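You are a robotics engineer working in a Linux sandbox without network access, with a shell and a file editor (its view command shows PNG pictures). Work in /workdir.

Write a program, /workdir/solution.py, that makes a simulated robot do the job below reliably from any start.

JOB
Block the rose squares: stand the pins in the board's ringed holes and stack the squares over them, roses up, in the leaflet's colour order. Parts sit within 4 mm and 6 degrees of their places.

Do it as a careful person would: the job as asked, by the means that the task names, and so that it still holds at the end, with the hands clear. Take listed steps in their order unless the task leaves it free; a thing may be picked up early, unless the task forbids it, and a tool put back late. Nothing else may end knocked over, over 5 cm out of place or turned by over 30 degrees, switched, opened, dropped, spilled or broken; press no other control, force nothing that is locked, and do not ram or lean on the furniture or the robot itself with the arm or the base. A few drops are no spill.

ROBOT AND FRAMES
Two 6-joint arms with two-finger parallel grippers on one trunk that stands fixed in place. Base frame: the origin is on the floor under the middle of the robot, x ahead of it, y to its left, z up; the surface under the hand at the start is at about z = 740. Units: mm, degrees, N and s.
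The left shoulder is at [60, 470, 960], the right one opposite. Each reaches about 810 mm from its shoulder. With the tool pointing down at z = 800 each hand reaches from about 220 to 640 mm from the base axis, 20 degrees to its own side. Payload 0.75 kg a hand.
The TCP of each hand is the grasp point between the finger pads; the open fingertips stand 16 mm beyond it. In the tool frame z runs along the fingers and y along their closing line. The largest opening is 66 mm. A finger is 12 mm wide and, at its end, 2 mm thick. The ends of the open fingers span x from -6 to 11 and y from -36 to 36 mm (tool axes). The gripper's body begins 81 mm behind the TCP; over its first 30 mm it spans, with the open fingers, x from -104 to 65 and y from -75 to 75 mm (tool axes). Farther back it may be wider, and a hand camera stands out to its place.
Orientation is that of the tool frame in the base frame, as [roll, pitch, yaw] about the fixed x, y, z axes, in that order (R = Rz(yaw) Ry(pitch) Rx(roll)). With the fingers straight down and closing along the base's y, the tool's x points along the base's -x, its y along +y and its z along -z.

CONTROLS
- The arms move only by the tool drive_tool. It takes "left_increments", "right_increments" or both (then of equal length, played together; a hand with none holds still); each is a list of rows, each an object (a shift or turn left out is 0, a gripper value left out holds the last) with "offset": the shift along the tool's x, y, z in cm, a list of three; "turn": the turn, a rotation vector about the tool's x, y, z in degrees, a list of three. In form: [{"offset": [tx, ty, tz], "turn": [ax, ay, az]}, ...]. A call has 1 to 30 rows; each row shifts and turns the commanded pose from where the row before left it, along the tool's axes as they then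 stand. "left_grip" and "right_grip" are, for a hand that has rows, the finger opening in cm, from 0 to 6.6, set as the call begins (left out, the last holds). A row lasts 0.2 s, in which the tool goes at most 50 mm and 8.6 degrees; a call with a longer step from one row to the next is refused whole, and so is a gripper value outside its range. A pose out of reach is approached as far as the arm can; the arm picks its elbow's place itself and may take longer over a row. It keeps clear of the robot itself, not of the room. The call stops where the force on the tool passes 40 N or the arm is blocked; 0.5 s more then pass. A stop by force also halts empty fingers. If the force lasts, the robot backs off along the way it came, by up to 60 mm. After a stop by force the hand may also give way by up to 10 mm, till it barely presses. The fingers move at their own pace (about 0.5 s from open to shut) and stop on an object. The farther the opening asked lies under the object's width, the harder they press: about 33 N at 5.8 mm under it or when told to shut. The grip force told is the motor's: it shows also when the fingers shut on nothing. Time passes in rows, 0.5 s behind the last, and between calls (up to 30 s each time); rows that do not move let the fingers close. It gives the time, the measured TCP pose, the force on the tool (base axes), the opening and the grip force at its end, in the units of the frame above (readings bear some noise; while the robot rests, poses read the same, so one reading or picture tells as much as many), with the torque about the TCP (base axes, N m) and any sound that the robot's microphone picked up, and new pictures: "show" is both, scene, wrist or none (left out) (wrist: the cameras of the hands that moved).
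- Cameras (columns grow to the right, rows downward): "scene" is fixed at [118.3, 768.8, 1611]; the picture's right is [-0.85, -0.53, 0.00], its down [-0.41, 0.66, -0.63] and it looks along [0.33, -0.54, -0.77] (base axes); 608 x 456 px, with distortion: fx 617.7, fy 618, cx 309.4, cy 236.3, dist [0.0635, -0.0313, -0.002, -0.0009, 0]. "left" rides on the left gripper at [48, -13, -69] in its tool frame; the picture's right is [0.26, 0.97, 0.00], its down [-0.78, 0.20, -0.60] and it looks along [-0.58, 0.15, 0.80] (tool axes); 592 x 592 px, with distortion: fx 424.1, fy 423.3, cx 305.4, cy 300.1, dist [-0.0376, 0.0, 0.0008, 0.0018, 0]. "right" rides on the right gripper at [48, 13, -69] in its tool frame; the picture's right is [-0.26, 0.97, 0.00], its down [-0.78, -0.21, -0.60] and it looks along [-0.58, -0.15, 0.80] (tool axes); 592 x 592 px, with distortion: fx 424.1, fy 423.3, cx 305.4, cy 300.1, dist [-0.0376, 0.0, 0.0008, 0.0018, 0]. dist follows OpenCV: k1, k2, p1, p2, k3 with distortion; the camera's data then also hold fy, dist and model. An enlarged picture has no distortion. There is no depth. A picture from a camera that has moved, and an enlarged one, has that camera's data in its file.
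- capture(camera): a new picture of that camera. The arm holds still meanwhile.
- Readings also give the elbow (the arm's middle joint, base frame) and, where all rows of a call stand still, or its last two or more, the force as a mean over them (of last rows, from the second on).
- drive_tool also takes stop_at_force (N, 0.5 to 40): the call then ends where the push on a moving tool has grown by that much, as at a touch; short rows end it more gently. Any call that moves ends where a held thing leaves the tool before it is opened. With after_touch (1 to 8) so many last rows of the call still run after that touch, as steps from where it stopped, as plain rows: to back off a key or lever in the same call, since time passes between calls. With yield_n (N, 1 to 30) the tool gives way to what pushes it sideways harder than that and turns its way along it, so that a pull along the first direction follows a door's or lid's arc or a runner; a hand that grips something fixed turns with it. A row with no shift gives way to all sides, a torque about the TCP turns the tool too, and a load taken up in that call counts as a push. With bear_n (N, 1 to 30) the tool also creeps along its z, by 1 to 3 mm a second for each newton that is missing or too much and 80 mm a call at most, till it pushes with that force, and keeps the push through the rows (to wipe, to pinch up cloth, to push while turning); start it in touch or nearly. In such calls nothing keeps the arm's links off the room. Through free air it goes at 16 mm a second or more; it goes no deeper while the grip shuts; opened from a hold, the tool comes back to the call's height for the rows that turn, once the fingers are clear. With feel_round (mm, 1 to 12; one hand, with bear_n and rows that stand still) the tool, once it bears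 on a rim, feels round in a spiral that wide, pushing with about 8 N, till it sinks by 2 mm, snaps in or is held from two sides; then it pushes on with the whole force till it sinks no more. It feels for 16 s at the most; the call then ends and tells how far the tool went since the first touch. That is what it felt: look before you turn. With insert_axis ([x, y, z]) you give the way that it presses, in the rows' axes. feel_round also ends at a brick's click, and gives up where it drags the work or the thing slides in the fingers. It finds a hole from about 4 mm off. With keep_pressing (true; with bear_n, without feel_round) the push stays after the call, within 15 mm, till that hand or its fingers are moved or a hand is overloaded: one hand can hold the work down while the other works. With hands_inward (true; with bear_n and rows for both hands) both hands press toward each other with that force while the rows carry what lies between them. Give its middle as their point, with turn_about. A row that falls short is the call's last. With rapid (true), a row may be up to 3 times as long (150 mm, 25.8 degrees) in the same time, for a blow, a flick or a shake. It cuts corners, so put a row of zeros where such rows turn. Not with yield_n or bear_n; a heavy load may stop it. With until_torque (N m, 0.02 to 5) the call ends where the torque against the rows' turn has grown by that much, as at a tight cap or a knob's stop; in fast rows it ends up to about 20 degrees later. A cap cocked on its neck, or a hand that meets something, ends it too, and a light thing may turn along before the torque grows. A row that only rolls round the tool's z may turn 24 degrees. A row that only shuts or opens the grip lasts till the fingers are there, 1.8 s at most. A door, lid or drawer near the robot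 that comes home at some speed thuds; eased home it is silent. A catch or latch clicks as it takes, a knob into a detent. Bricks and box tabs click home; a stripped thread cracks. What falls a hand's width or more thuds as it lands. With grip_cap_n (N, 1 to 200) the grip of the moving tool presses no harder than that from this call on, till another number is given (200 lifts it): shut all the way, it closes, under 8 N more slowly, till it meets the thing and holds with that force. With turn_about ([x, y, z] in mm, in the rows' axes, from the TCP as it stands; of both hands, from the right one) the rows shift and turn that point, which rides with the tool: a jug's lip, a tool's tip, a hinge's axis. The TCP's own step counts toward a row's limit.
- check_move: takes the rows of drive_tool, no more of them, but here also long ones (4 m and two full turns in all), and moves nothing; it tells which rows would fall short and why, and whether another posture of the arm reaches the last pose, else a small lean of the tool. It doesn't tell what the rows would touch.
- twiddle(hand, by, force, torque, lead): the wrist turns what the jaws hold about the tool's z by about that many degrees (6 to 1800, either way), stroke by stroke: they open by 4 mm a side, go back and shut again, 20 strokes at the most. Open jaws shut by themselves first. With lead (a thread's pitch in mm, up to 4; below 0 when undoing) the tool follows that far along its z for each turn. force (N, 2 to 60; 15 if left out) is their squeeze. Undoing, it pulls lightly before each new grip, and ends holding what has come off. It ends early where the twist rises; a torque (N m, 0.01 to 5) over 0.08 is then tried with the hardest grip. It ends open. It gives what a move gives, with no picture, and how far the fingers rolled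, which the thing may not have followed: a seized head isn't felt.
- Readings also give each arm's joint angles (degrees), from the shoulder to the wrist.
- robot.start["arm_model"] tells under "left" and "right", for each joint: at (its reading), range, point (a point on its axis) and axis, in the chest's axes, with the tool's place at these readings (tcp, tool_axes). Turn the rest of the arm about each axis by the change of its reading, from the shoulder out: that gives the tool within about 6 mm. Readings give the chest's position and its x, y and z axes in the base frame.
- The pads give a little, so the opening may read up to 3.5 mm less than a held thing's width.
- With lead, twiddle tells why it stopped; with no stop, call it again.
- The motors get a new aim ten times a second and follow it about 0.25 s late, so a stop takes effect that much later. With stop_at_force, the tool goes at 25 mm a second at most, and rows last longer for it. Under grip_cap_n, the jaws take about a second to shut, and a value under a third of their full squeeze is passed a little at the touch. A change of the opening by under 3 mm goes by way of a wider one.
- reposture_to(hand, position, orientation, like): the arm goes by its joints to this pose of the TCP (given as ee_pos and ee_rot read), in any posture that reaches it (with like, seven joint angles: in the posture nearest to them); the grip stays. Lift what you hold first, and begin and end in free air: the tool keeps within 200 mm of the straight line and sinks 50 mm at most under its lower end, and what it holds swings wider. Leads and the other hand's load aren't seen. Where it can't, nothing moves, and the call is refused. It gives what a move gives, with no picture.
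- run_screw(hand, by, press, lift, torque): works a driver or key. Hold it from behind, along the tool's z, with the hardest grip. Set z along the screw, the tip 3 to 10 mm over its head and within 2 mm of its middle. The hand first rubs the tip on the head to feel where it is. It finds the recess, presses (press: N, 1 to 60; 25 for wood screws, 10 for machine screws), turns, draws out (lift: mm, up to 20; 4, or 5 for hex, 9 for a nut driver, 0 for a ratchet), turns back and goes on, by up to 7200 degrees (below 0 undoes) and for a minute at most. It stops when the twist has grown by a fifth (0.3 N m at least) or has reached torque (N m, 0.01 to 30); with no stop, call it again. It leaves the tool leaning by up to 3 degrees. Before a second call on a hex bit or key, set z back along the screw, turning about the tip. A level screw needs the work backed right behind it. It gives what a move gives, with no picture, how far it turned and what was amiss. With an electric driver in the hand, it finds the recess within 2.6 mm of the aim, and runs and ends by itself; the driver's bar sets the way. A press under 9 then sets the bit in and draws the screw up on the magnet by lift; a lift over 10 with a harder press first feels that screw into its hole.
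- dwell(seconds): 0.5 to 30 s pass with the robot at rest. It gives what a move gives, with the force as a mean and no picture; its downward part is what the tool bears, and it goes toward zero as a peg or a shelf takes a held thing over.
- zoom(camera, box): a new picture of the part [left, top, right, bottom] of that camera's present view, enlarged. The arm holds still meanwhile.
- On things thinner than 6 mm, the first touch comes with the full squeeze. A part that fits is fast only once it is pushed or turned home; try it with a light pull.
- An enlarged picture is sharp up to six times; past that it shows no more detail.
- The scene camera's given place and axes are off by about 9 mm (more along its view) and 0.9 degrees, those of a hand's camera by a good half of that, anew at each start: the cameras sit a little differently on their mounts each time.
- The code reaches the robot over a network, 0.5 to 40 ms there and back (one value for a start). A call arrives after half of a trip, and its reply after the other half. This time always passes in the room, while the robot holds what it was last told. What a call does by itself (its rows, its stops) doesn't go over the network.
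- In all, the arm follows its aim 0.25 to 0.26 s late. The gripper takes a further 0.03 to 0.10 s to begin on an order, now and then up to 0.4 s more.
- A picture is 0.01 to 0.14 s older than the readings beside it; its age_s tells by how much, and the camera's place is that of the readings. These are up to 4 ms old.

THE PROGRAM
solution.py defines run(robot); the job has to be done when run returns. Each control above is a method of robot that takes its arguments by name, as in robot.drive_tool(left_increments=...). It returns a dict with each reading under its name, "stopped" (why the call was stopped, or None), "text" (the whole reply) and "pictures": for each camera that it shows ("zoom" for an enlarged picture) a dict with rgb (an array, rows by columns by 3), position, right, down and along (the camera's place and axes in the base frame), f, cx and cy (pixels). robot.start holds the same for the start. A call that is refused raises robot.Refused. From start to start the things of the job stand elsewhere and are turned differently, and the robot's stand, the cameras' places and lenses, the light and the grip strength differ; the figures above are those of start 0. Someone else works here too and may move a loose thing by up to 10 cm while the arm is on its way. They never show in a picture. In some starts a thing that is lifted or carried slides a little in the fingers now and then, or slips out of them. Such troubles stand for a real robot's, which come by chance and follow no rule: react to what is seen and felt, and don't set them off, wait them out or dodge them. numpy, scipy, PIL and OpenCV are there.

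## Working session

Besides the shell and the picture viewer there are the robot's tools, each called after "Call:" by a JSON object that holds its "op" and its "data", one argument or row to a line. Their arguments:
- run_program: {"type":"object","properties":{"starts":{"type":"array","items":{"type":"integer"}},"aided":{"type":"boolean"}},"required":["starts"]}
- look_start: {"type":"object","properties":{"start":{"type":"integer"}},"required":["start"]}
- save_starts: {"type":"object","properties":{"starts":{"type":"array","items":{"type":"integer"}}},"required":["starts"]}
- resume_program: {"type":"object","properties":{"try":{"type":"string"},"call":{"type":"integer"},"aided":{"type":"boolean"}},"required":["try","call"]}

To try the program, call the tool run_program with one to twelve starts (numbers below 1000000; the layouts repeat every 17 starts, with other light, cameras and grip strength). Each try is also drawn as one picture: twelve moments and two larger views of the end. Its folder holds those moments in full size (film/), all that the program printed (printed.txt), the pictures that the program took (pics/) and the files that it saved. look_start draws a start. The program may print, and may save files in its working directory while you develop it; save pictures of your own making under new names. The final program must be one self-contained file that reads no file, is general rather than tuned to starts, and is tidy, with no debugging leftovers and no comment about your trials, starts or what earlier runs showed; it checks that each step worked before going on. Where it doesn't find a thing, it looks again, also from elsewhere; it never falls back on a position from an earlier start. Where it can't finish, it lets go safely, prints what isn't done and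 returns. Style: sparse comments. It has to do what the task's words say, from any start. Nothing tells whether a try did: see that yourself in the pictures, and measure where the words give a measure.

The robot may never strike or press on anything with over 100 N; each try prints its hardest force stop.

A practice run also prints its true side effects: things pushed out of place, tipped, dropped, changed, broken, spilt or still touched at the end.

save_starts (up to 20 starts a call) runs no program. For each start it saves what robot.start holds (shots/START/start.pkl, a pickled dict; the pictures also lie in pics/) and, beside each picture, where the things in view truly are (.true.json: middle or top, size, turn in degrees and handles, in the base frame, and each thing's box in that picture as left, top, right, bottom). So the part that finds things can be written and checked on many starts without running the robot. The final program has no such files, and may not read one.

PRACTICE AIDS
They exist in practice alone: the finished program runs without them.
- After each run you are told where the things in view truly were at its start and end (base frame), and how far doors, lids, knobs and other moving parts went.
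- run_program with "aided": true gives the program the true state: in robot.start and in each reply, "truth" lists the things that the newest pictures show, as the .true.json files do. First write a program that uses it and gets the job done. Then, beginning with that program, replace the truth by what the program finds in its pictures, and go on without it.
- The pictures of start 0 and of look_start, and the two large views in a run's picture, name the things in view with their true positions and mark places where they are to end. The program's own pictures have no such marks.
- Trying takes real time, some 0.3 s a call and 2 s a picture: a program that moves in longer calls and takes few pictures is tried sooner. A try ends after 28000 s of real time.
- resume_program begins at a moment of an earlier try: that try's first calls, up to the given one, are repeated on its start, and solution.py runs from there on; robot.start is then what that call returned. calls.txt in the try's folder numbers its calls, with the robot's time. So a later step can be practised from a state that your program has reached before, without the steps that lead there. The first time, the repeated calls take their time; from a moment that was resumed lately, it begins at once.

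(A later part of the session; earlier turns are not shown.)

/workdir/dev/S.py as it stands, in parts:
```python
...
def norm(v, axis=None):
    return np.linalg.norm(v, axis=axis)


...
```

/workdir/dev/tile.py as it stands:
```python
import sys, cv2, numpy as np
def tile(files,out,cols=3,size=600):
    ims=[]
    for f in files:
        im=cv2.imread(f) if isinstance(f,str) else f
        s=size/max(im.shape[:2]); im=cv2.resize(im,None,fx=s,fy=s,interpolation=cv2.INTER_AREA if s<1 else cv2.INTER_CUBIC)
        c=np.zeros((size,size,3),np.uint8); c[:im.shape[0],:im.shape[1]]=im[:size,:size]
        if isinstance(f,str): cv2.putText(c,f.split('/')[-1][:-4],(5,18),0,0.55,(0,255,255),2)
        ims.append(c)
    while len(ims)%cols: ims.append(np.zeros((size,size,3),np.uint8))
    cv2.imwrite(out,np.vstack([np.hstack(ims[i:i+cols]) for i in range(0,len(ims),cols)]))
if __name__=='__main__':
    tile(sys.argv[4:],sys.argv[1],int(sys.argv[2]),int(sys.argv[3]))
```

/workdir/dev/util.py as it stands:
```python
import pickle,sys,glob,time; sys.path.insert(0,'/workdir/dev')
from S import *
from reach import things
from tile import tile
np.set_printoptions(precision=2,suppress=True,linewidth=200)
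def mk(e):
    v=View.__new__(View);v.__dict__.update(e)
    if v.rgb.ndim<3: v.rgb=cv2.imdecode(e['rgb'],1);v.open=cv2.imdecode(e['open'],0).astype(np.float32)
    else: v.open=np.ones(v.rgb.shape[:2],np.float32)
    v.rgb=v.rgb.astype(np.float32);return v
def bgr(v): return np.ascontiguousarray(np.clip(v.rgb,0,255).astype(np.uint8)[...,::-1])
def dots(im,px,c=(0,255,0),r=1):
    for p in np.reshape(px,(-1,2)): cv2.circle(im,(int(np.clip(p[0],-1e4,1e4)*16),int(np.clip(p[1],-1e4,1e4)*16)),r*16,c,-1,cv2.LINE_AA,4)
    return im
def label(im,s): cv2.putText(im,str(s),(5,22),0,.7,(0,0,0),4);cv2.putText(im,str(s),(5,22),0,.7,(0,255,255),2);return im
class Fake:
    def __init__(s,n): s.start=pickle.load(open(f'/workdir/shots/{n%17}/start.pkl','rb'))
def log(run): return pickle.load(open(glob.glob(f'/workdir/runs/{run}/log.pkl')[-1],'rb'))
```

Call:
{"op": "run_program", "data": {
  "starts": [69,70,71,72,73,74,75,76,83,84,85,82]
}}

```text
start 69: the program ran to its end; ended at 893 s after 732 calls; force stops 0; side effects: none; picture: runs/042_start69/film.png
truly, at the start (base frame, mm): blocking board middle [571.0, 190.0, 752.0], turned -85.0 degrees; blocking pin middle [367.0, 350.0, 789.0], turned -100.0 degrees; blocking pin middle [402.0, 344.0, 789.0], turned -100.0 degrees; blocking pin middle [359.0, 311.0, 789.0], turned -100.0 degrees; blocking pin middle [395.0, 304.0, 789.0], turned -100.0 degrees; large rose square middle [394.0, 464.0, 747.0], turned 98.0 degrees; large rose square middle [529.0, -19.0, 747.0], turned -171.0 degrees; large rose square middle [629.0, 443.0, 747.0], turned -76.0 degrees; large rose square middle [392.0, -2.0, 747.0], turned 71.0 degrees; blocking pin middle [352.0, 271.0, 789.0], turned -100.0 degrees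; blocking pin middle [387.0, 265.0, 789.0], turned -100.0 degrees; blocking pin middle [345.0, 232.0, 789.0], turned -100.0 degrees; blocking pin middle [380.0, 226.0, 789.0], turned -100.0 degrees; small rose square middle [438.0, -166.0, 747.0], turned 121.0 degrees; small rose square middle [552.0, 599.0, 747.0], turned 36.0 degrees; small rose square middle [665.0, -163.0, 747.0], turned 90.0 degrees
truly, at the end (base frame, mm): blocking board middle [571.0, 190.0, 752.0], turned -85.0 degrees; blocking pin middle [608.0, 224.0, 789.0], turned -101.0 degrees; blocking pin middle [522.0, 297.0, 789.0], turned -98.0 degrees; blocking pin middle [600.0, 303.0, 790.0], turned -103.0 degrees; blocking pin middle [592.0, 162.0, 790.0], turned -104.0 degrees; large rose square middle [564.0, 262.0, 772.0], turned 95.0 degrees; large rose square middle [565.0, 262.0, 787.0], turned -176.0 degrees; large rose square middle [564.0, 260.0, 802.0], turned -86.0 degrees; large rose square middle [563.0, 262.0, 817.0], turned 95.0 degrees; blocking pin middle [528.0, 217.0, 789.0], turned -101.0 degrees; blocking pin middle [538.0, 97.0, 789.0], turned -110.0 degrees; blocking pin middle [598.0, 102.0, 790.0], turned -92.0 degrees; blocking pin middle [533.0, 158.0, 789.0], turned -101.0 degrees; small rose square middle [565.0, 131.0, 772.0], turned -176.0 degrees; small rose square middle [565.0, 129.0, 787.0], turned 5.0 degrees; small rose square middle [564.0, 130.0, 802.0], turned 95.0 degrees
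Done: the pins stand in the ringed holes and the squares are stacked over them.

start 70: the program ran to its end; ended at 960 s after 784 calls; force stops 0; side effects: none; picture: runs/042_start70/film.png
truly, at the start (base frame, mm): blocking board middle [528.0, 112.0, 752.0], turned -88.0 degrees; blocking pin middle [362.0, 175.0, 789.0], turned -88.0 degrees; blocking pin middle [398.0, 177.0, 789.0], turned -88.0 degrees; blocking pin middle [364.0, 135.0, 789.0], turned -88.0 degrees; blocking pin middle [400.0, 137.0, 789.0], turned -88.0 degrees; large rose square middle [336.0, 302.0, 747.0], turned -105.0 degrees; large rose square middle [519.0, -113.0, 747.0], turned -70.0 degrees; large rose square middle [504.0, 350.0, 747.0], turned -89.0 degrees; large rose square middle [332.0, -147.0, 747.0], turned 38.0 degrees; blocking pin middle [366.0, 95.0, 789.0], turned -88.0 degrees; blocking pin middle [401.0, 97.0, 789.0], turned -88.0 degrees; blocking pin middle [367.0, 55.0, 789.0], turned -88.0 degrees; blocking pin middle [403.0, 57.0, 789.0], turned -88.0 degrees; small rose square middle [400.0, -299.0, 747.0], turned -82.0 degrees; small rose square middle [374.0, 440.0, 747.0], turned -137.0 degrees; small rose square middle [525.0, -274.0, 747.0], turned -55.0 degrees
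truly, at the end (base frame, mm): blocking board middle [528.0, 113.0, 752.0], turned -88.0 degrees; blocking pin middle [567.0, 145.0, 790.0], turned -74.0 degrees; blocking pin middle [563.0, 225.0, 790.0], turned -73.0 degrees; blocking pin middle [487.0, 141.0, 789.0], turned -80.0 degrees; blocking pin middle [484.0, 221.0, 789.0], turned -74.0 degrees; large rose square middle [527.0, 183.0, 772.0], turned -88.0 degrees; large rose square middle [524.0, 184.0, 787.0], turned 2.0 degrees; large rose square middle [526.0, 181.0, 802.0], turned -88.0 degrees; large rose square middle [523.0, 184.0, 817.0], turned 92.0 degrees; blocking pin middle [549.0, 83.0, 789.0], turned -80.0 degrees; blocking pin middle [489.0, 81.0, 789.0], turned -82.0 degrees; small rose square middle [519.0, 51.0, 772.0], turned 2.0 degrees; small rose square middle [518.0, 53.0, 787.0], turned -177.0 degrees; small rose square middle [520.0, 53.0, 802.0], turned 2.0 degrees; mobile spiral middle [369.0, -448.0, 754.0], turned -90.0 degrees; mobile spiral middle [369.0, -514.0, 754.0], turned -90.0 degrees
Done: the pins stand in the ringed holes and the squares are stacked over them.

start 71: the program ran to its end; ended at 1061 s after 840 calls; force stops 0; side effects: none; picture: runs/042_start71/film.png
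truly, at the start (base frame, mm): blocking board middle [535.0, 111.0, 752.0], turned -74.0 degrees; blocking pin middle [310.0, 141.0, 789.0], turned -78.0 degrees; blocking pin middle [346.0, 148.0, 789.0], turned -78.0 degrees; blocking pin middle [319.0, 102.0, 789.0], turned -78.0 degrees; blocking pin middle [354.0, 109.0, 789.0], turned -78.0 degrees; large rose square middle [357.0, 358.0, 747.0], turned -75.0 degrees; large rose square middle [610.0, -121.0, 747.0], turned -173.0 degrees; large rose square middle [559.0, 349.0, 747.0], turned 18.0 degrees; large rose square middle [388.0, -119.0, 747.0], turned 97.0 degrees; blocking pin middle [327.0, 63.0, 789.0], turned -78.0 degrees; blocking pin middle [362.0, 70.0, 789.0], turned -78.0 degrees; blocking pin middle [335.0, 24.0, 789.0], turned -78.0 degrees; blocking pin middle [370.0, 31.0, 789.0], turned -78.0 degrees; small rose square middle [360.0, -263.0, 747.0], turned -164.0 degrees; small rose square middle [446.0, 506.0, 747.0], turned 27.0 degrees; small rose square middle [519.0, -283.0, 747.0], turned 72.0 degrees
truly, at the end (base frame, mm): blocking board middle [535.0, 111.0, 752.0], turned -74.0 degrees; blocking pin middle [565.0, 150.0, 789.0], turned -57.0 degrees; blocking pin middle [488.0, 128.0, 789.0], turned -69.0 degrees; blocking pin middle [543.0, 227.0, 789.0], turned -46.0 degrees; blocking pin middle [466.0, 205.0, 789.0], turned -59.0 degrees; large rose square middle [514.0, 178.0, 772.0], turned -74.0 degrees; large rose square middle [515.0, 179.0, 787.0], turned -164.0 degrees; large rose square middle [516.0, 180.0, 802.0], turned 16.0 degrees; large rose square middle [515.0, 178.0, 817.0], turned 106.0 degrees; blocking pin middle [580.0, 30.0, 789.0], turned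 -60.0 degrees; blocking pin middle [522.0, 13.0, 789.0], turned -69.0 degrees; blocking pin middle [563.0, 87.0, 789.0], turned -57.0 degrees; blocking pin middle [505.0, 71.0, 790.0], turned -60.0 degrees; small rose square middle [543.0, 51.0, 772.0], turned -74.0 degrees; small rose square middle [541.0, 50.0, 787.0], turned -74.0 degrees; small rose square middle [541.0, 51.0, 802.0], turned 106.0 degrees
Trying again, as the blue square is not where it was.
Done: the pins stand in the ringed holes and the squares are stacked over them.

start 72: the program ran to its end; ended at 976 s after 787 calls; force stops 0; side effects: none; picture: runs/042_start72/film.png
truly, at the start (base frame, mm): blocking board middle [582.0, 178.0, 752.0], turned -84.0 degrees; blocking pin middle [356.0, 182.0, 789.0], turned -83.0 degrees; blocking pin middle [392.0, 187.0, 789.0], turned -83.0 degrees; blocking pin middle [362.0, 142.0, 789.0], turned -83.0 degrees; blocking pin middle [397.0, 147.0, 789.0], turned -83.0 degrees; large rose square middle [494.0, 411.0, 747.0], turned -86.0 degrees; large rose square middle [605.0, -42.0, 747.0], turned -80.0 degrees; large rose square middle [634.0, 394.0, 747.0], turned -107.0 degrees; large rose square middle [405.0, -37.0, 747.0], turned -98.0 degrees; blocking pin middle [367.0, 103.0, 789.0], turned -83.0 degrees; blocking pin middle [402.0, 107.0, 789.0], turned -83.0 degrees; blocking pin middle [372.0, 63.0, 789.0], turned -83.0 degrees; blocking pin middle [407.0, 68.0, 789.0], turned -83.0 degrees; small rose square middle [457.0, -197.0, 747.0], turned -129.0 degrees; small rose square middle [366.0, 452.0, 747.0], turned 177.0 degrees; small rose square middle [678.0, -234.0, 747.0], turned 73.0 degrees
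truly, at the end (base frame, mm): blocking board middle [582.0, 178.0, 752.0], turned -84.0 degrees; blocking pin middle [618.0, 212.0, 789.0], turned -66.0 degrees; blocking pin middle [610.0, 291.0, 789.0], turned -61.0 degrees; blocking pin middle [539.0, 203.0, 789.0], turned -69.0 degrees; blocking pin middle [530.0, 283.0, 789.0], turned -63.0 degrees; large rose square middle [573.0, 248.0, 772.0], turned -84.0 degrees; large rose square middle [575.0, 249.0, 787.0], turned -84.0 degrees; large rose square middle [573.0, 249.0, 802.0], turned -84.0 degrees; large rose square middle [573.0, 247.0, 817.0], turned -84.0 degrees; blocking pin middle [610.0, 90.0, 790.0], turned -70.0 degrees; blocking pin middle [545.0, 145.0, 790.0], turned -69.0 degrees; small rose square middle [578.0, 118.0, 772.0], turned -84.0 degrees; small rose square middle [577.0, 116.0, 787.0], turned -174.0 degrees; small rose square middle [577.0, 116.0, 802.0], turned 96.0 degrees; mobile spiral middle [419.0, -464.0, 754.0], turned -90.0 degrees; mobile spiral middle [419.0, -530.0, 754.0], turned -90.0 degrees
Done: the pins stand in the ringed holes and the squares are stacked over them.

start 73: the program ran to its end; ended at 951 s after 778 calls; force stops 0; side effects: none; picture: runs/042_start73/film.png
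truly, at the start (base frame, mm): blocking board middle [587.0, 150.0, 752.0], turned -96.0 degrees; blocking pin middle [385.0, 215.0, 789.0], turned -75.0 degrees; blocking pin middle [419.0, 224.0, 789.0], turned -75.0 degrees; blocking pin middle [395.0, 176.0, 789.0], turned -75.0 degrees; blocking pin middle [430.0, 185.0, 789.0], turned -75.0 degrees; large rose square middle [362.0, 370.0, 747.0], turned -176.0 degrees; large rose square middle [594.0, -82.0, 747.0], turned -94.0 degrees; large rose square middle [615.0, 364.0, 747.0], turned -81.0 degrees; large rose square middle [404.0, 9.0, 747.0], turned 89.0 degrees; blocking pin middle [405.0, 137.0, 789.0], turned -75.0 degrees; blocking pin middle [440.0, 146.0, 789.0], turned -75.0 degrees; blocking pin middle [415.0, 98.0, 789.0], turned -75.0 degrees; blocking pin middle [450.0, 107.0, 789.0], turned -75.0 degrees; small rose square middle [383.0, -113.0, 747.0], turned -4.0 degrees; small rose square middle [494.0, 486.0, 747.0], turned -167.0 degrees; small rose square middle [474.0, -238.0, 747.0], turned -130.0 degrees
truly, at the end (base frame, mm): blocking board middle [587.0, 150.0, 752.0], turned -96.0 degrees; blocking pin middle [630.0, 176.0, 789.0], turned -69.0 degrees; blocking pin middle [638.0, 255.0, 790.0], turned -61.0 degrees; blocking pin middle [550.0, 184.0, 789.0], turned -66.0 degrees; blocking pin middle [559.0, 264.0, 789.0], turned -62.0 degrees; large rose square middle [595.0, 219.0, 772.0], turned 174.0 degrees; large rose square middle [594.0, 220.0, 787.0], turned -6.0 degrees; large rose square middle [596.0, 220.0, 802.0], turned -96.0 degrees; large rose square middle [595.0, 221.0, 817.0], turned 84.0 degrees; blocking pin middle [597.0, 58.0, 789.0], turned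 -67.0 degrees; blocking pin middle [602.0, 119.0, 790.0], turned -80.0 degrees; blocking pin middle [537.0, 65.0, 789.0], turned -63.0 degrees; blocking pin middle [543.0, 124.0, 790.0], turned -66.0 degrees; small rose square middle [568.0, 92.0, 772.0], turned -6.0 degrees; small rose square middle [570.0, 90.0, 787.0], turned 174.0 degrees; small rose square middle [570.0, 92.0, 802.0], turned -96.0 degrees
Done: the pins stand in the ringed holes and the squares are stacked over them.

start 74: the program ran to its end; ended at 1014 s after 812 calls; force stops 0; side effects: none; picture: runs/042_start74/film.png
truly, at the start (base frame, mm): blocking board middle [633.0, 98.0, 752.0], turned -88.0 degrees; blocking pin middle [388.0, 89.0, 789.0], turned -87.0 degrees; blocking pin middle [424.0, 91.0, 789.0], turned -87.0 degrees; blocking pin middle [390.0, 49.0, 789.0], turned -87.0 degrees; blocking pin middle [426.0, 51.0, 789.0], turned -87.0 degrees; large rose square middle [456.0, 240.0, 747.0], turned -29.0 degrees; large rose square middle [648.0, -191.0, 747.0], turned -19.0 degrees; large rose square middle [680.0, 309.0, 747.0], turned -18.0 degrees; large rose square middle [436.0, -146.0, 747.0], turned -1.0 degrees; blocking pin middle [392.0, 9.0, 789.0], turned -87.0 degrees; blocking pin middle [428.0, 11.0, 789.0], turned -87.0 degrees; blocking pin middle [394.0, -31.0, 789.0], turned -87.0 degrees; blocking pin middle [430.0, -29.0, 789.0], turned -87.0 degrees; small rose square middle [435.0, -336.0, 747.0], turned -147.0 degrees; small rose square middle [591.0, 451.0, 747.0], turned -174.0 degrees; small rose square middle [609.0, -338.0, 747.0], turned 92.0 degrees
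truly, at the end (base frame, mm): blocking board middle [616.0, 109.0, 752.0], turned -88.0 degrees; blocking pin middle [575.0, 138.0, 790.0], turned -73.0 degrees; blocking pin middle [654.0, 141.0, 790.0], turned -72.0 degrees; blocking pin middle [651.0, 220.0, 789.0], turned -67.0 degrees; blocking pin middle [571.0, 217.0, 789.0], turned -68.0 degrees; large rose square middle [611.0, 178.0, 772.0], turned 3.0 degrees; large rose square middle [613.0, 180.0, 787.0], turned 2.0 degrees; large rose square middle [613.0, 179.0, 802.0], turned 2.0 degrees; large rose square middle [613.0, 178.0, 817.0], turned 92.0 degrees; blocking pin middle [639.0, 21.0, 790.0], turned -72.0 degrees; blocking pin middle [636.0, 81.0, 789.0], turned -73.0 degrees; blocking pin middle [580.0, 17.0, 789.0], turned -74.0 degrees; blocking pin middle [576.0, 78.0, 790.0], turned -74.0 degrees; small rose square middle [606.0, 50.0, 772.0], turned -88.0 degrees; small rose square middle [608.0, 51.0, 787.0], turned 93.0 degrees; small rose square middle [608.0, 49.0, 802.0], turned -177.0 degrees
Done: the pins stand in the ringed holes and the squares are stacked over them.

start 75: the program ran to its end; ended at 871 s after 717 calls; force stops 0; side effects: none; picture: runs/042_start75/film.png
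truly, at the start (base frame, mm): blocking board middle [498.0, 195.0, 752.0], turned 81.0 degrees; blocking pin middle [322.0, 230.0, 789.0], turned -96.0 degrees; blocking pin middle [358.0, 227.0, 789.0], turned -96.0 degrees; blocking pin middle [318.0, 190.0, 789.0], turned -96.0 degrees; blocking pin middle [354.0, 187.0, 789.0], turned -96.0 degrees; large rose square middle [318.0, 447.0, 747.0], turned -70.0 degrees; large rose square middle [490.0, -31.0, 747.0], turned 13.0 degrees; large rose square middle [554.0, 424.0, 747.0], turned 87.0 degrees; large rose square middle [360.0, -93.0, 747.0], turned 88.0 degrees; blocking pin middle [314.0, 151.0, 789.0], turned -96.0 degrees; blocking pin middle [350.0, 147.0, 789.0], turned -96.0 degrees; blocking pin middle [310.0, 111.0, 789.0], turned -96.0 degrees; blocking pin middle [346.0, 107.0, 789.0], turned -96.0 degrees; small rose square middle [382.0, -232.0, 747.0], turned -173.0 degrees; small rose square middle [442.0, 510.0, 747.0], turned -95.0 degrees; small rose square middle [598.0, -206.0, 747.0], turned -71.0 degrees
truly, at the end (base frame, mm): blocking board middle [498.0, 195.0, 752.0], turned 81.0 degrees; blocking pin middle [521.0, 80.0, 789.0], turned -89.0 degrees; blocking pin middle [442.0, 93.0, 789.0], turned -99.0 degrees; blocking pin middle [533.0, 160.0, 789.0], turned -82.0 degrees; blocking pin middle [542.0, 219.0, 789.0], turned -77.0 degrees; large rose square middle [486.0, 127.0, 772.0], turned -99.0 degrees; large rose square middle [486.0, 128.0, 787.0], turned -9.0 degrees; large rose square middle [485.0, 128.0, 802.0], turned 81.0 degrees; large rose square middle [486.0, 128.0, 817.0], turned 81.0 degrees; blocking pin middle [454.0, 172.0, 789.0], turned -82.0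 degrees; blocking pin middle [551.0, 279.0, 790.0], turned -69.0 degrees; blocking pin middle [483.0, 228.0, 789.0], turned -72.0 degrees; blocking pin middle [492.0, 288.0, 790.0], turned -68.0 degrees; small rose square middle [516.0, 254.0, 772.0], turned -99.0 degrees; small rose square middle [517.0, 253.0, 787.0], turned -99.0 degrees; small rose square middle [515.0, 254.0, 802.0], turned 81.0 degrees
Done: the pins stand in the ringed holes and the squares are stacked over them.

start 76: the program ran to its end; ended at 953 s after 767 calls; force stops 0; side effects: none; picture: runs/042_start76/film.png
truly, at the start (base frame, mm): blocking board middle [556.0, 157.0, 752.0], turned -89.0 degrees; blocking pin middle [384.0, 266.0, 789.0], turned -108.0 degrees; blocking pin middle [418.0, 255.0, 789.0], turned -108.0 degrees; blocking pin middle [372.0, 228.0, 789.0], turned -108.0 degrees; blocking pin middle [406.0, 217.0, 789.0], turned -108.0 degrees; large rose square middle [369.0, 378.0, 747.0], turned -67.0 degrees; large rose square middle [563.0, -113.0, 747.0], turned -71.0 degrees; large rose square middle [522.0, 443.0, 747.0], turned -168.0 degrees; large rose square middle [379.0, -99.0, 747.0], turned -128.0 degrees; blocking pin middle [359.0, 190.0, 789.0], turned -108.0 degrees; blocking pin middle [393.0, 179.0, 789.0], turned -108.0 degrees; blocking pin middle [347.0, 152.0, 789.0], turned -108.0 degrees; blocking pin middle [381.0, 141.0, 789.0], turned -108.0 degrees; small rose square middle [363.0, -240.0, 747.0], turned 86.0 degrees; small rose square middle [354.0, 512.0, 747.0], turned 158.0 degrees; small rose square middle [468.0, -237.0, 747.0], turned -85.0 degrees
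truly, at the end (base frame, mm): blocking board middle [556.0, 157.0, 752.0], turned -89.0 degrees; blocking pin middle [594.0, 188.0, 790.0], turned -103.0 degrees; blocking pin middle [513.0, 266.0, 790.0], turned -101.0 degrees; blocking pin middle [592.0, 268.0, 790.0], turned -92.0 degrees; large rose square middle [554.0, 227.0, 772.0], turned -89.0 degrees; large rose square middle [552.0, 226.0, 787.0], turned 1.0 degrees; large rose square middle [553.0, 226.0, 802.0], turned -179.0 degrees; large rose square middle [553.0, 227.0, 817.0], turned -88.0 degrees; blocking pin middle [515.0, 185.0, 789.0], turned -102.0 degrees; blocking pin middle [515.0, 125.0, 790.0], turned -104.0 degrees; small rose square middle [545.0, 97.0, 772.0], turned 92.0 degrees; small rose square middle [545.0, 97.0, 787.0], turned 92.0 degrees; small rose square middle [546.0, 96.0, 802.0], turned 2.0 degrees; mobile spiral middle [369.0, -464.0, 754.0], turned -90.0 degrees; mobile spiral middle [369.0, -530.0, 754.0], turned -90.0 degrees; mobile spiral middle [369.0, -398.0, 754.0], turned -90.0 degrees
Trying again, as the yellow square is not where it was.
Done: the pins stand in the ringed holes and the squares are stacked over them.

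start 83: the program ran to its end; ended at 1047 s after 826 calls; force stops 0; side effects: none; picture: runs/042_start83/film.png
truly, at the start (base frame, mm): blocking board middle [644.0, 103.0, 752.0], turned -99.0 degrees; blocking pin middle [413.0, 172.0, 789.0], turned -86.0 degrees; blocking pin middle [449.0, 174.0, 789.0], turned -86.0 degrees; blocking pin middle [416.0, 132.0, 789.0], turned -86.0 degrees; blocking pin middle [452.0, 134.0, 789.0], turned -86.0 degrees; large rose square middle [461.0, 292.0, 747.0], turned -109.0 degrees; large rose square middle [667.0, -132.0, 747.0], turned -116.0 degrees; large rose square middle [654.0, 342.0, 747.0], turned -157.0 degrees; large rose square middle [487.0, -124.0, 747.0], turned 20.0 degrees; blocking pin middle [419.0, 92.0, 789.0], turned -86.0 degrees; blocking pin middle [455.0, 94.0, 789.0], turned -86.0 degrees; blocking pin middle [422.0, 52.0, 789.0], turned -86.0 degrees; blocking pin middle [458.0, 55.0, 789.0], turned -86.0 degrees; small rose square middle [428.0, -265.0, 747.0], turned -59.0 degrees; small rose square middle [493.0, 479.0, 747.0], turned 84.0 degrees; small rose square middle [625.0, -292.0, 747.0], turned 5.0 degrees
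truly, at the end (base frame, mm): blocking board middle [635.0, 110.0, 752.0], turned -97.0 degrees; blocking pin middle [599.0, 144.0, 790.0], turned -82.0 degrees; blocking pin middle [679.0, 136.0, 790.0], turned -76.0 degrees; blocking pin middle [687.0, 216.0, 789.0], turned -82.0 degrees; blocking pin middle [607.0, 223.0, 790.0], turned -82.0 degrees; large rose square middle [642.0, 180.0, 772.0], turned 173.0 degrees; large rose square middle [644.0, 179.0, 787.0], turned -93.0 degrees; large rose square middle [644.0, 180.0, 802.0], turned 173.0 degrees; large rose square middle [642.0, 180.0, 817.0], turned -7.0 degrees; blocking pin middle [643.0, 19.0, 789.0], turned -111.0 degrees; blocking pin middle [650.0, 79.0, 789.0], turned -82.0 degrees; blocking pin middle [584.0, 27.0, 789.0], turned -82.0 degrees; blocking pin middle [591.0, 86.0, 789.0], turned -82.0 degrees; small rose square middle [616.0, 53.0, 772.0], turned -7.0 degrees; small rose square middle [617.0, 55.0, 787.0], turned 83.0 degrees; small rose square middle [615.0, 55.0, 802.0], turned 83.0 degrees
Done: the pins stand in the ringed holes and the squares are stacked over them.

start 84: the program ran to its end; ended at 1025 s after 840 calls; force stops 0; side effects: none; picture: runs/042_start84/film.png
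truly, at the start (base frame, mm): blocking board middle [534.0, 73.0, 752.0], turned -84.0 degrees; blocking pin middle [306.0, 124.0, 789.0], turned -64.0 degrees; blocking pin middle [338.0, 140.0, 789.0], turned -64.0 degrees; blocking pin middle [324.0, 89.0, 789.0], turned -64.0 degrees; blocking pin middle [356.0, 104.0, 789.0], turned -64.0 degrees; large rose square middle [340.0, 308.0, 747.0], turned -65.0 degrees; large rose square middle [612.0, -143.0, 747.0], turned -170.0 degrees; large rose square middle [480.0, 296.0, 747.0], turned -101.0 degrees; large rose square middle [370.0, -156.0, 747.0], turned 125.0 degrees; blocking pin middle [342.0, 53.0, 789.0], turned -64.0 degrees; blocking pin middle [374.0, 69.0, 789.0], turned -64.0 degrees; blocking pin middle [359.0, 17.0, 789.0], turned -64.0 degrees; blocking pin middle [391.0, 33.0, 789.0], turned -64.0 degrees; small rose square middle [330.0, -330.0, 747.0], turned 75.0 degrees; small rose square middle [478.0, 426.0, 747.0], turned 78.0 degrees; small rose square middle [532.0, -281.0, 747.0], turned -72.0 degrees
truly, at the end (base frame, mm): blocking board middle [534.0, 73.0, 752.0], turned -84.0 degrees; blocking pin middle [570.0, 108.0, 789.0], turned -46.0 degrees; blocking pin middle [561.0, 187.0, 789.0], turned -43.0 degrees; blocking pin middle [491.0, 98.0, 789.0], turned -51.0 degrees; blocking pin middle [482.0, 178.0, 789.0], turned -48.0 degrees; large rose square middle [526.0, 143.0, 772.0], turned -84.0 degrees; large rose square middle [526.0, 143.0, 787.0], turned -83.0 degrees; large rose square middle [524.0, 141.0, 802.0], turned -84.0 degrees; large rose square middle [524.0, 144.0, 817.0], turned -174.0 degrees; blocking pin middle [563.0, -13.0, 790.0], turned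 -57.0 degrees; blocking pin middle [556.0, 46.0, 790.0], turned -50.0 degrees; blocking pin middle [496.0, 39.0, 790.0], turned -59.0 degrees; small rose square middle [530.0, 14.0, 772.0], turned -173.0 degrees; small rose square middle [530.0, 15.0, 787.0], turned 97.0 degrees; small rose square middle [528.0, 13.0, 802.0], turned 7.0 degrees; mobile spiral middle [369.0, -498.0, 754.0], turned -90.0 degrees
Trying again, as the green square is not where it was.
Done: the pins stand in the ringed holes and the squares are stacked over them.

start 85: the program ran to its end; ended at 942 s after 758 calls; force stops 0; side effects: none; picture: runs/042_start85/film.png
truly, at the start (base frame, mm): blocking board middle [524.0, 151.0, 752.0], turned 179.0 degrees; blocking pin middle [304.0, 206.0, 789.0], turned -97.0 degrees; blocking pin middle [339.0, 201.0, 789.0], turned -97.0 degrees; blocking pin middle [299.0, 166.0, 789.0], turned -97.0 degrees; blocking pin middle [334.0, 161.0, 789.0], turned -97.0 degrees; large rose square middle [357.0, 409.0, 747.0], turned 87.0 degrees; large rose square middle [515.0, -69.0, 747.0], turned 151.0 degrees; large rose square middle [552.0, 332.0, 747.0], turned -145.0 degrees; large rose square middle [333.0, -56.0, 747.0], turned -85.0 degrees; blocking pin middle [293.0, 126.0, 789.0], turned -97.0 degrees; blocking pin middle [329.0, 122.0, 789.0], turned -97.0 degrees; blocking pin middle [288.0, 87.0, 789.0], turned -97.0 degrees; blocking pin middle [324.0, 82.0, 789.0], turned -97.0 degrees; small rose square middle [352.0, -235.0, 747.0], turned 138.0 degrees; small rose square middle [638.0, 495.0, 747.0], turned 133.0 degrees; small rose square middle [609.0, -226.0, 747.0], turned 118.0 degrees
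truly, at the end (base frame, mm): blocking board middle [524.0, 151.0, 752.0], turned 179.0 degrees; blocking pin middle [633.0, 109.0, 789.0], turned -80.0 degrees; blocking pin middle [553.0, 111.0, 789.0], turned -85.0 degrees; blocking pin middle [634.0, 190.0, 790.0], turned -72.0 degrees; blocking pin middle [554.0, 191.0, 789.0], turned -78.0 degrees; large rose square middle [593.0, 149.0, 772.0], turned -2.0 degrees; large rose square middle [593.0, 150.0, 787.0], turned 179.0 degrees; large rose square middle [592.0, 149.0, 802.0], turned 179.0 degrees; large rose square middle [594.0, 150.0, 817.0], turned -91.0 degrees; blocking pin middle [493.0, 132.0, 789.0], turned -79.0 degrees; blocking pin middle [495.0, 192.0, 789.0], turned -77.0 degrees; blocking pin middle [433.0, 133.0, 789.0], turned -83.0 degrees; blocking pin middle [435.0, 193.0, 789.0], turned -78.0 degrees; small rose square middle [464.0, 164.0, 772.0], turned -91.0 degrees; small rose square middle [462.0, 163.0, 787.0], turned 89.0 degrees; small rose square middle [465.0, 162.0, 802.0], turned 179.0 degrees
Done: the pins stand in the ringed holes and the squares are stacked over them.

start 82: the program ran to its end; ended at 1007 s after 815 calls; force stops 0; side effects: none; picture: runs/042_start82/film.png
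truly, at the start (base frame, mm): blocking board middle [581.0, 112.0, 752.0], turned -88.0 degrees; blocking pin middle [381.0, 174.0, 789.0], turned -78.0 degrees; blocking pin middle [416.0, 181.0, 789.0], turned -78.0 degrees; blocking pin middle [389.0, 135.0, 789.0], turned -78.0 degrees; blocking pin middle [425.0, 142.0, 789.0], turned -78.0 degrees; large rose square middle [403.0, 306.0, 747.0], turned 89.0 degrees; large rose square middle [578.0, -94.0, 747.0], turned -88.0 degrees; large rose square middle [600.0, 346.0, 747.0], turned -164.0 degrees; large rose square middle [427.0, -107.0, 747.0], turned 52.0 degrees; blocking pin middle [398.0, 96.0, 789.0], turned -78.0 degrees; blocking pin middle [433.0, 103.0, 789.0], turned -78.0 degrees; blocking pin middle [406.0, 57.0, 789.0], turned -78.0 degrees; blocking pin middle [441.0, 64.0, 789.0], turned -78.0 degrees; small rose square middle [401.0, -258.0, 747.0], turned -144.0 degrees; small rose square middle [453.0, 448.0, 747.0], turned -1.0 degrees; small rose square middle [604.0, -277.0, 747.0], turned 60.0 degrees
truly, at the end (base frame, mm): blocking board middle [581.0, 112.0, 752.0], turned -88.0 degrees; blocking pin middle [620.0, 144.0, 790.0], turned -73.0 degrees; blocking pin middle [617.0, 224.0, 790.0], turned -65.0 degrees; blocking pin middle [540.0, 140.0, 789.0], turned -73.0 degrees; blocking pin middle [537.0, 221.0, 789.0], turned -70.0 degrees; large rose square middle [578.0, 183.0, 772.0], turned 92.0 degrees; large rose square middle [579.0, 185.0, 787.0], turned -88.0 degrees; large rose square middle [577.0, 182.0, 802.0], turned -178.0 degrees; large rose square middle [578.0, 182.0, 817.0], turned 92.0 degrees; blocking pin middle [603.0, 23.0, 790.0], turned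 -73.0 degrees; blocking pin middle [601.0, 83.0, 790.0], turned -73.0 degrees; blocking pin middle [544.0, 20.0, 790.0], turned -71.0 degrees; blocking pin middle [541.0, 81.0, 790.0], turned -77.0 degrees; small rose square middle [573.0, 51.0, 772.0], turned -88.0 degrees; small rose square middle [571.0, 50.0, 787.0], turned -88.0 degrees; small rose square middle [571.0, 53.0, 802.0], turned 92.0 degrees
Done: the pins stand in the ringed holes and the squares are stacked over them.
```

```bash
cd /workdir; cat > dev/meas.py <<'E'
import numpy as np
D={69:((571,190,-85),[(564,262,95),(565,262,-176),(564,260,-86),(563,262,95)],[(565,131,-176),(565,129,5),(564,130,95)]),
70:((528,113,-88),[(527,183,-88),(524,184,2),(526,181,-88),(523,184,92)],[(519,51,2),(518,53,-177),(520,53,2)]),
71:((535,111,-74),[(514,178,-74),(515,179,-164),(516,180,16),(515,178,106)],[(543,51,-74),(541,50,-74),(541,51,106)]),
72:((582,178,-84),[(573,248,-84),(575,249,-84),(573,249,-84),(573,247,-84)],[(578,118,-84),(577,116,-174),(577,116,96)]),
73:((587,150,-96),[(595,219,174),(594,220,-6),(596,220,-96),(595,221,84)],[(568,92,-6),(570,90,174),(570,92,-96)]),
74:((616,109,-88),[(611,178,3),(613,180,2),(613,179,2),(613,178,92)],[(606,50,-88),(608,51,93),(608,49,-177)]),
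75:((498,195,81),[(486,127,-99),(486,128,-9),(485,128,81),(486,128,81)],[(516,254,-99),(517,253,-99),(515,254,81)]),
76:((556,157,-89),[(554,227,-89),(552,226,1),(553,226,-179),(553,227,-88)],[(545,97,92),(545,97,92),(546,96,2)]),
83:((635,110,-97),[(642,180,173),(644,179,-93),(644,180,173),(642,180,-7)],[(616,53,-7),(617,55,83),(615,55,83)]),
84:((534,73,-84),[(526,143,-84),(526,143,-83),(524,141,-84),(524,144,-174)],[(530,14,-173),(530,15,97),(528,13,7)]),
85:((524,151,179),[(593,149,-2),(593,150,179),(592,149,179),(594,150,-91)],[(464,164,-91),(462,163,89),(465,162,179)]),
82:((581,112,-88),[(578,183,92),(579,185,-88),(577,182,-178),(578,182,92)],[(573,51,-88),(571,50,-88),(571,53,92)])}
A=[]
for s,(b,L,S) in D.items():
    a=np.radians(b[2]);M=np.array([[np.cos(a),-np.sin(a)],[np.sin(a),np.cos(a)]]);o=[]
    for Q,c in((L,(-70,0)),(S,(60,-10))):
        for q in Q:
            e=np.array(q[:2])-b[:2]-M@c;A.append(e);o.append('%.1f/%d'%(np.linalg.norm(e),(q[2]-b[2]+45)%90-45))
    print(s,*o)
A=np.array(A);print(A.mean(0),A.std(0),np.linalg.norm(A,axis=1).max())
E
python3 dev/meas.py; cat dev/ends.py dev/ends2.py; python3 dev/ends.py 042; cp dev/t.png dev/t1.png; cd dev; python3 ends2.py 042; cp t.png t2.png
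```

```text
69 2.4/0 2.3/-1 0.9/-1 3.0/0 2.1/-1 1.3/0 2.4/0
70 1.4/0 1.9/0 2.0/0 2.8/0 2.0/0 2.1/1 0.3/0
71 1.7/0 1.0/0 1.7/0 0.8/0 1.2/0 1.1/0 1.0/0
72 1.7/0 1.4/0 2.2/0 1.8/0 0.8/0 1.8/0 1.8/0
73 0.9/0 0.5/0 1.7/0 1.5/0 2.9/0 1.6/0 1.0/0
74 2.7/1 1.2/0 0.6/0 1.1/0 2.5/0 2.3/1 0.3/1
75 1.5/0 2.4/0 3.0/0 2.4/0 1.8/0 0.4/0 2.6/0
76 0.8/0 2.9/0 2.0/0 1.8/1 2.1/1 2.1/1 1.3/1
83 1.6/0 0.7/4 0.7/0 1.6/0 2.2/0 3.4/0 4.3/0
84 0.8/0 0.8/1 3.1/0 3.0/0 1.7/1 2.7/1 2.4/1
85 1.3/-1 1.0/0 2.1/0 0.2/0 2.0/0 2.4/0 0.8/0
82 1.2/0 3.1/0 1.6/0 0.6/0 0.7/0 2.7/0 2.5/0
[-0.99747121  0.51286822] [1.0350593  1.17942731] 4.329756584850247
import sys,glob,cv2,numpy as np
sys.path.insert(0,'/workdir/dev')
from tile import tile
ims=[]
for d in sorted(glob.glob('/workdir/runs/%s_start*'%sys.argv[1]),key=lambda d:int(d.split('start')[1])):
    f=sorted(glob.glob(d+'/pics/*left*.png')+glob.glob(d+'/pics/*left*.jpg'),key=lambda f:int(f.split('/')[-1].split('_')[0]))[-1]
    im=cv2.imread(f)[:430];cv2.putText(im,d.split('_')[-1],(5,22),0,.7,(0,0,0),4);cv2.putText(im,d.split('_')[-1],(5,22),0,.7,(0,255,255),2);ims.append(im)
while len(ims)%3: ims.append(ims[0]*0)
cv2.imwrite('/workdir/dev/t.png',np.vstack([np.hstack(ims[i:i+3]) for i in range(0,len(ims),3)]))
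from util import *
import json
Q=leaflet_order();ims=[]
for d in sorted(glob.glob('/workdir/runs/%s_start*'%sys.argv[1]),key=lambda d:int(d.split('start')[1])):
    F=sorted(glob.glob(d+'/pics/*left*.png'),key=lambda f:int(f.split('/')[-1].split('_')[0]))[::-1];pick=F[0]
    for f in F[1:30]:
        v=View.__new__(View);v.rgb=cv2.imread(f)[:300,150:450,::-1].astype(np.float32)
        g,b=[(Q[k].likeness(v)>0).mean() for k in (5,1)]
        if .08<g<.3 and b>.003: pick=f;break
    ims.append(label(cv2.imread(pick)[:360,40:560].copy(),d.split('_')[-1]))
while len(ims)%3: ims.append(ims[0]*0)
cv2.imwrite('/workdir/dev/t.png',np.vstack([np.hstack(ims[i:i+3]) for i in range(0,len(ims),3)]))
```

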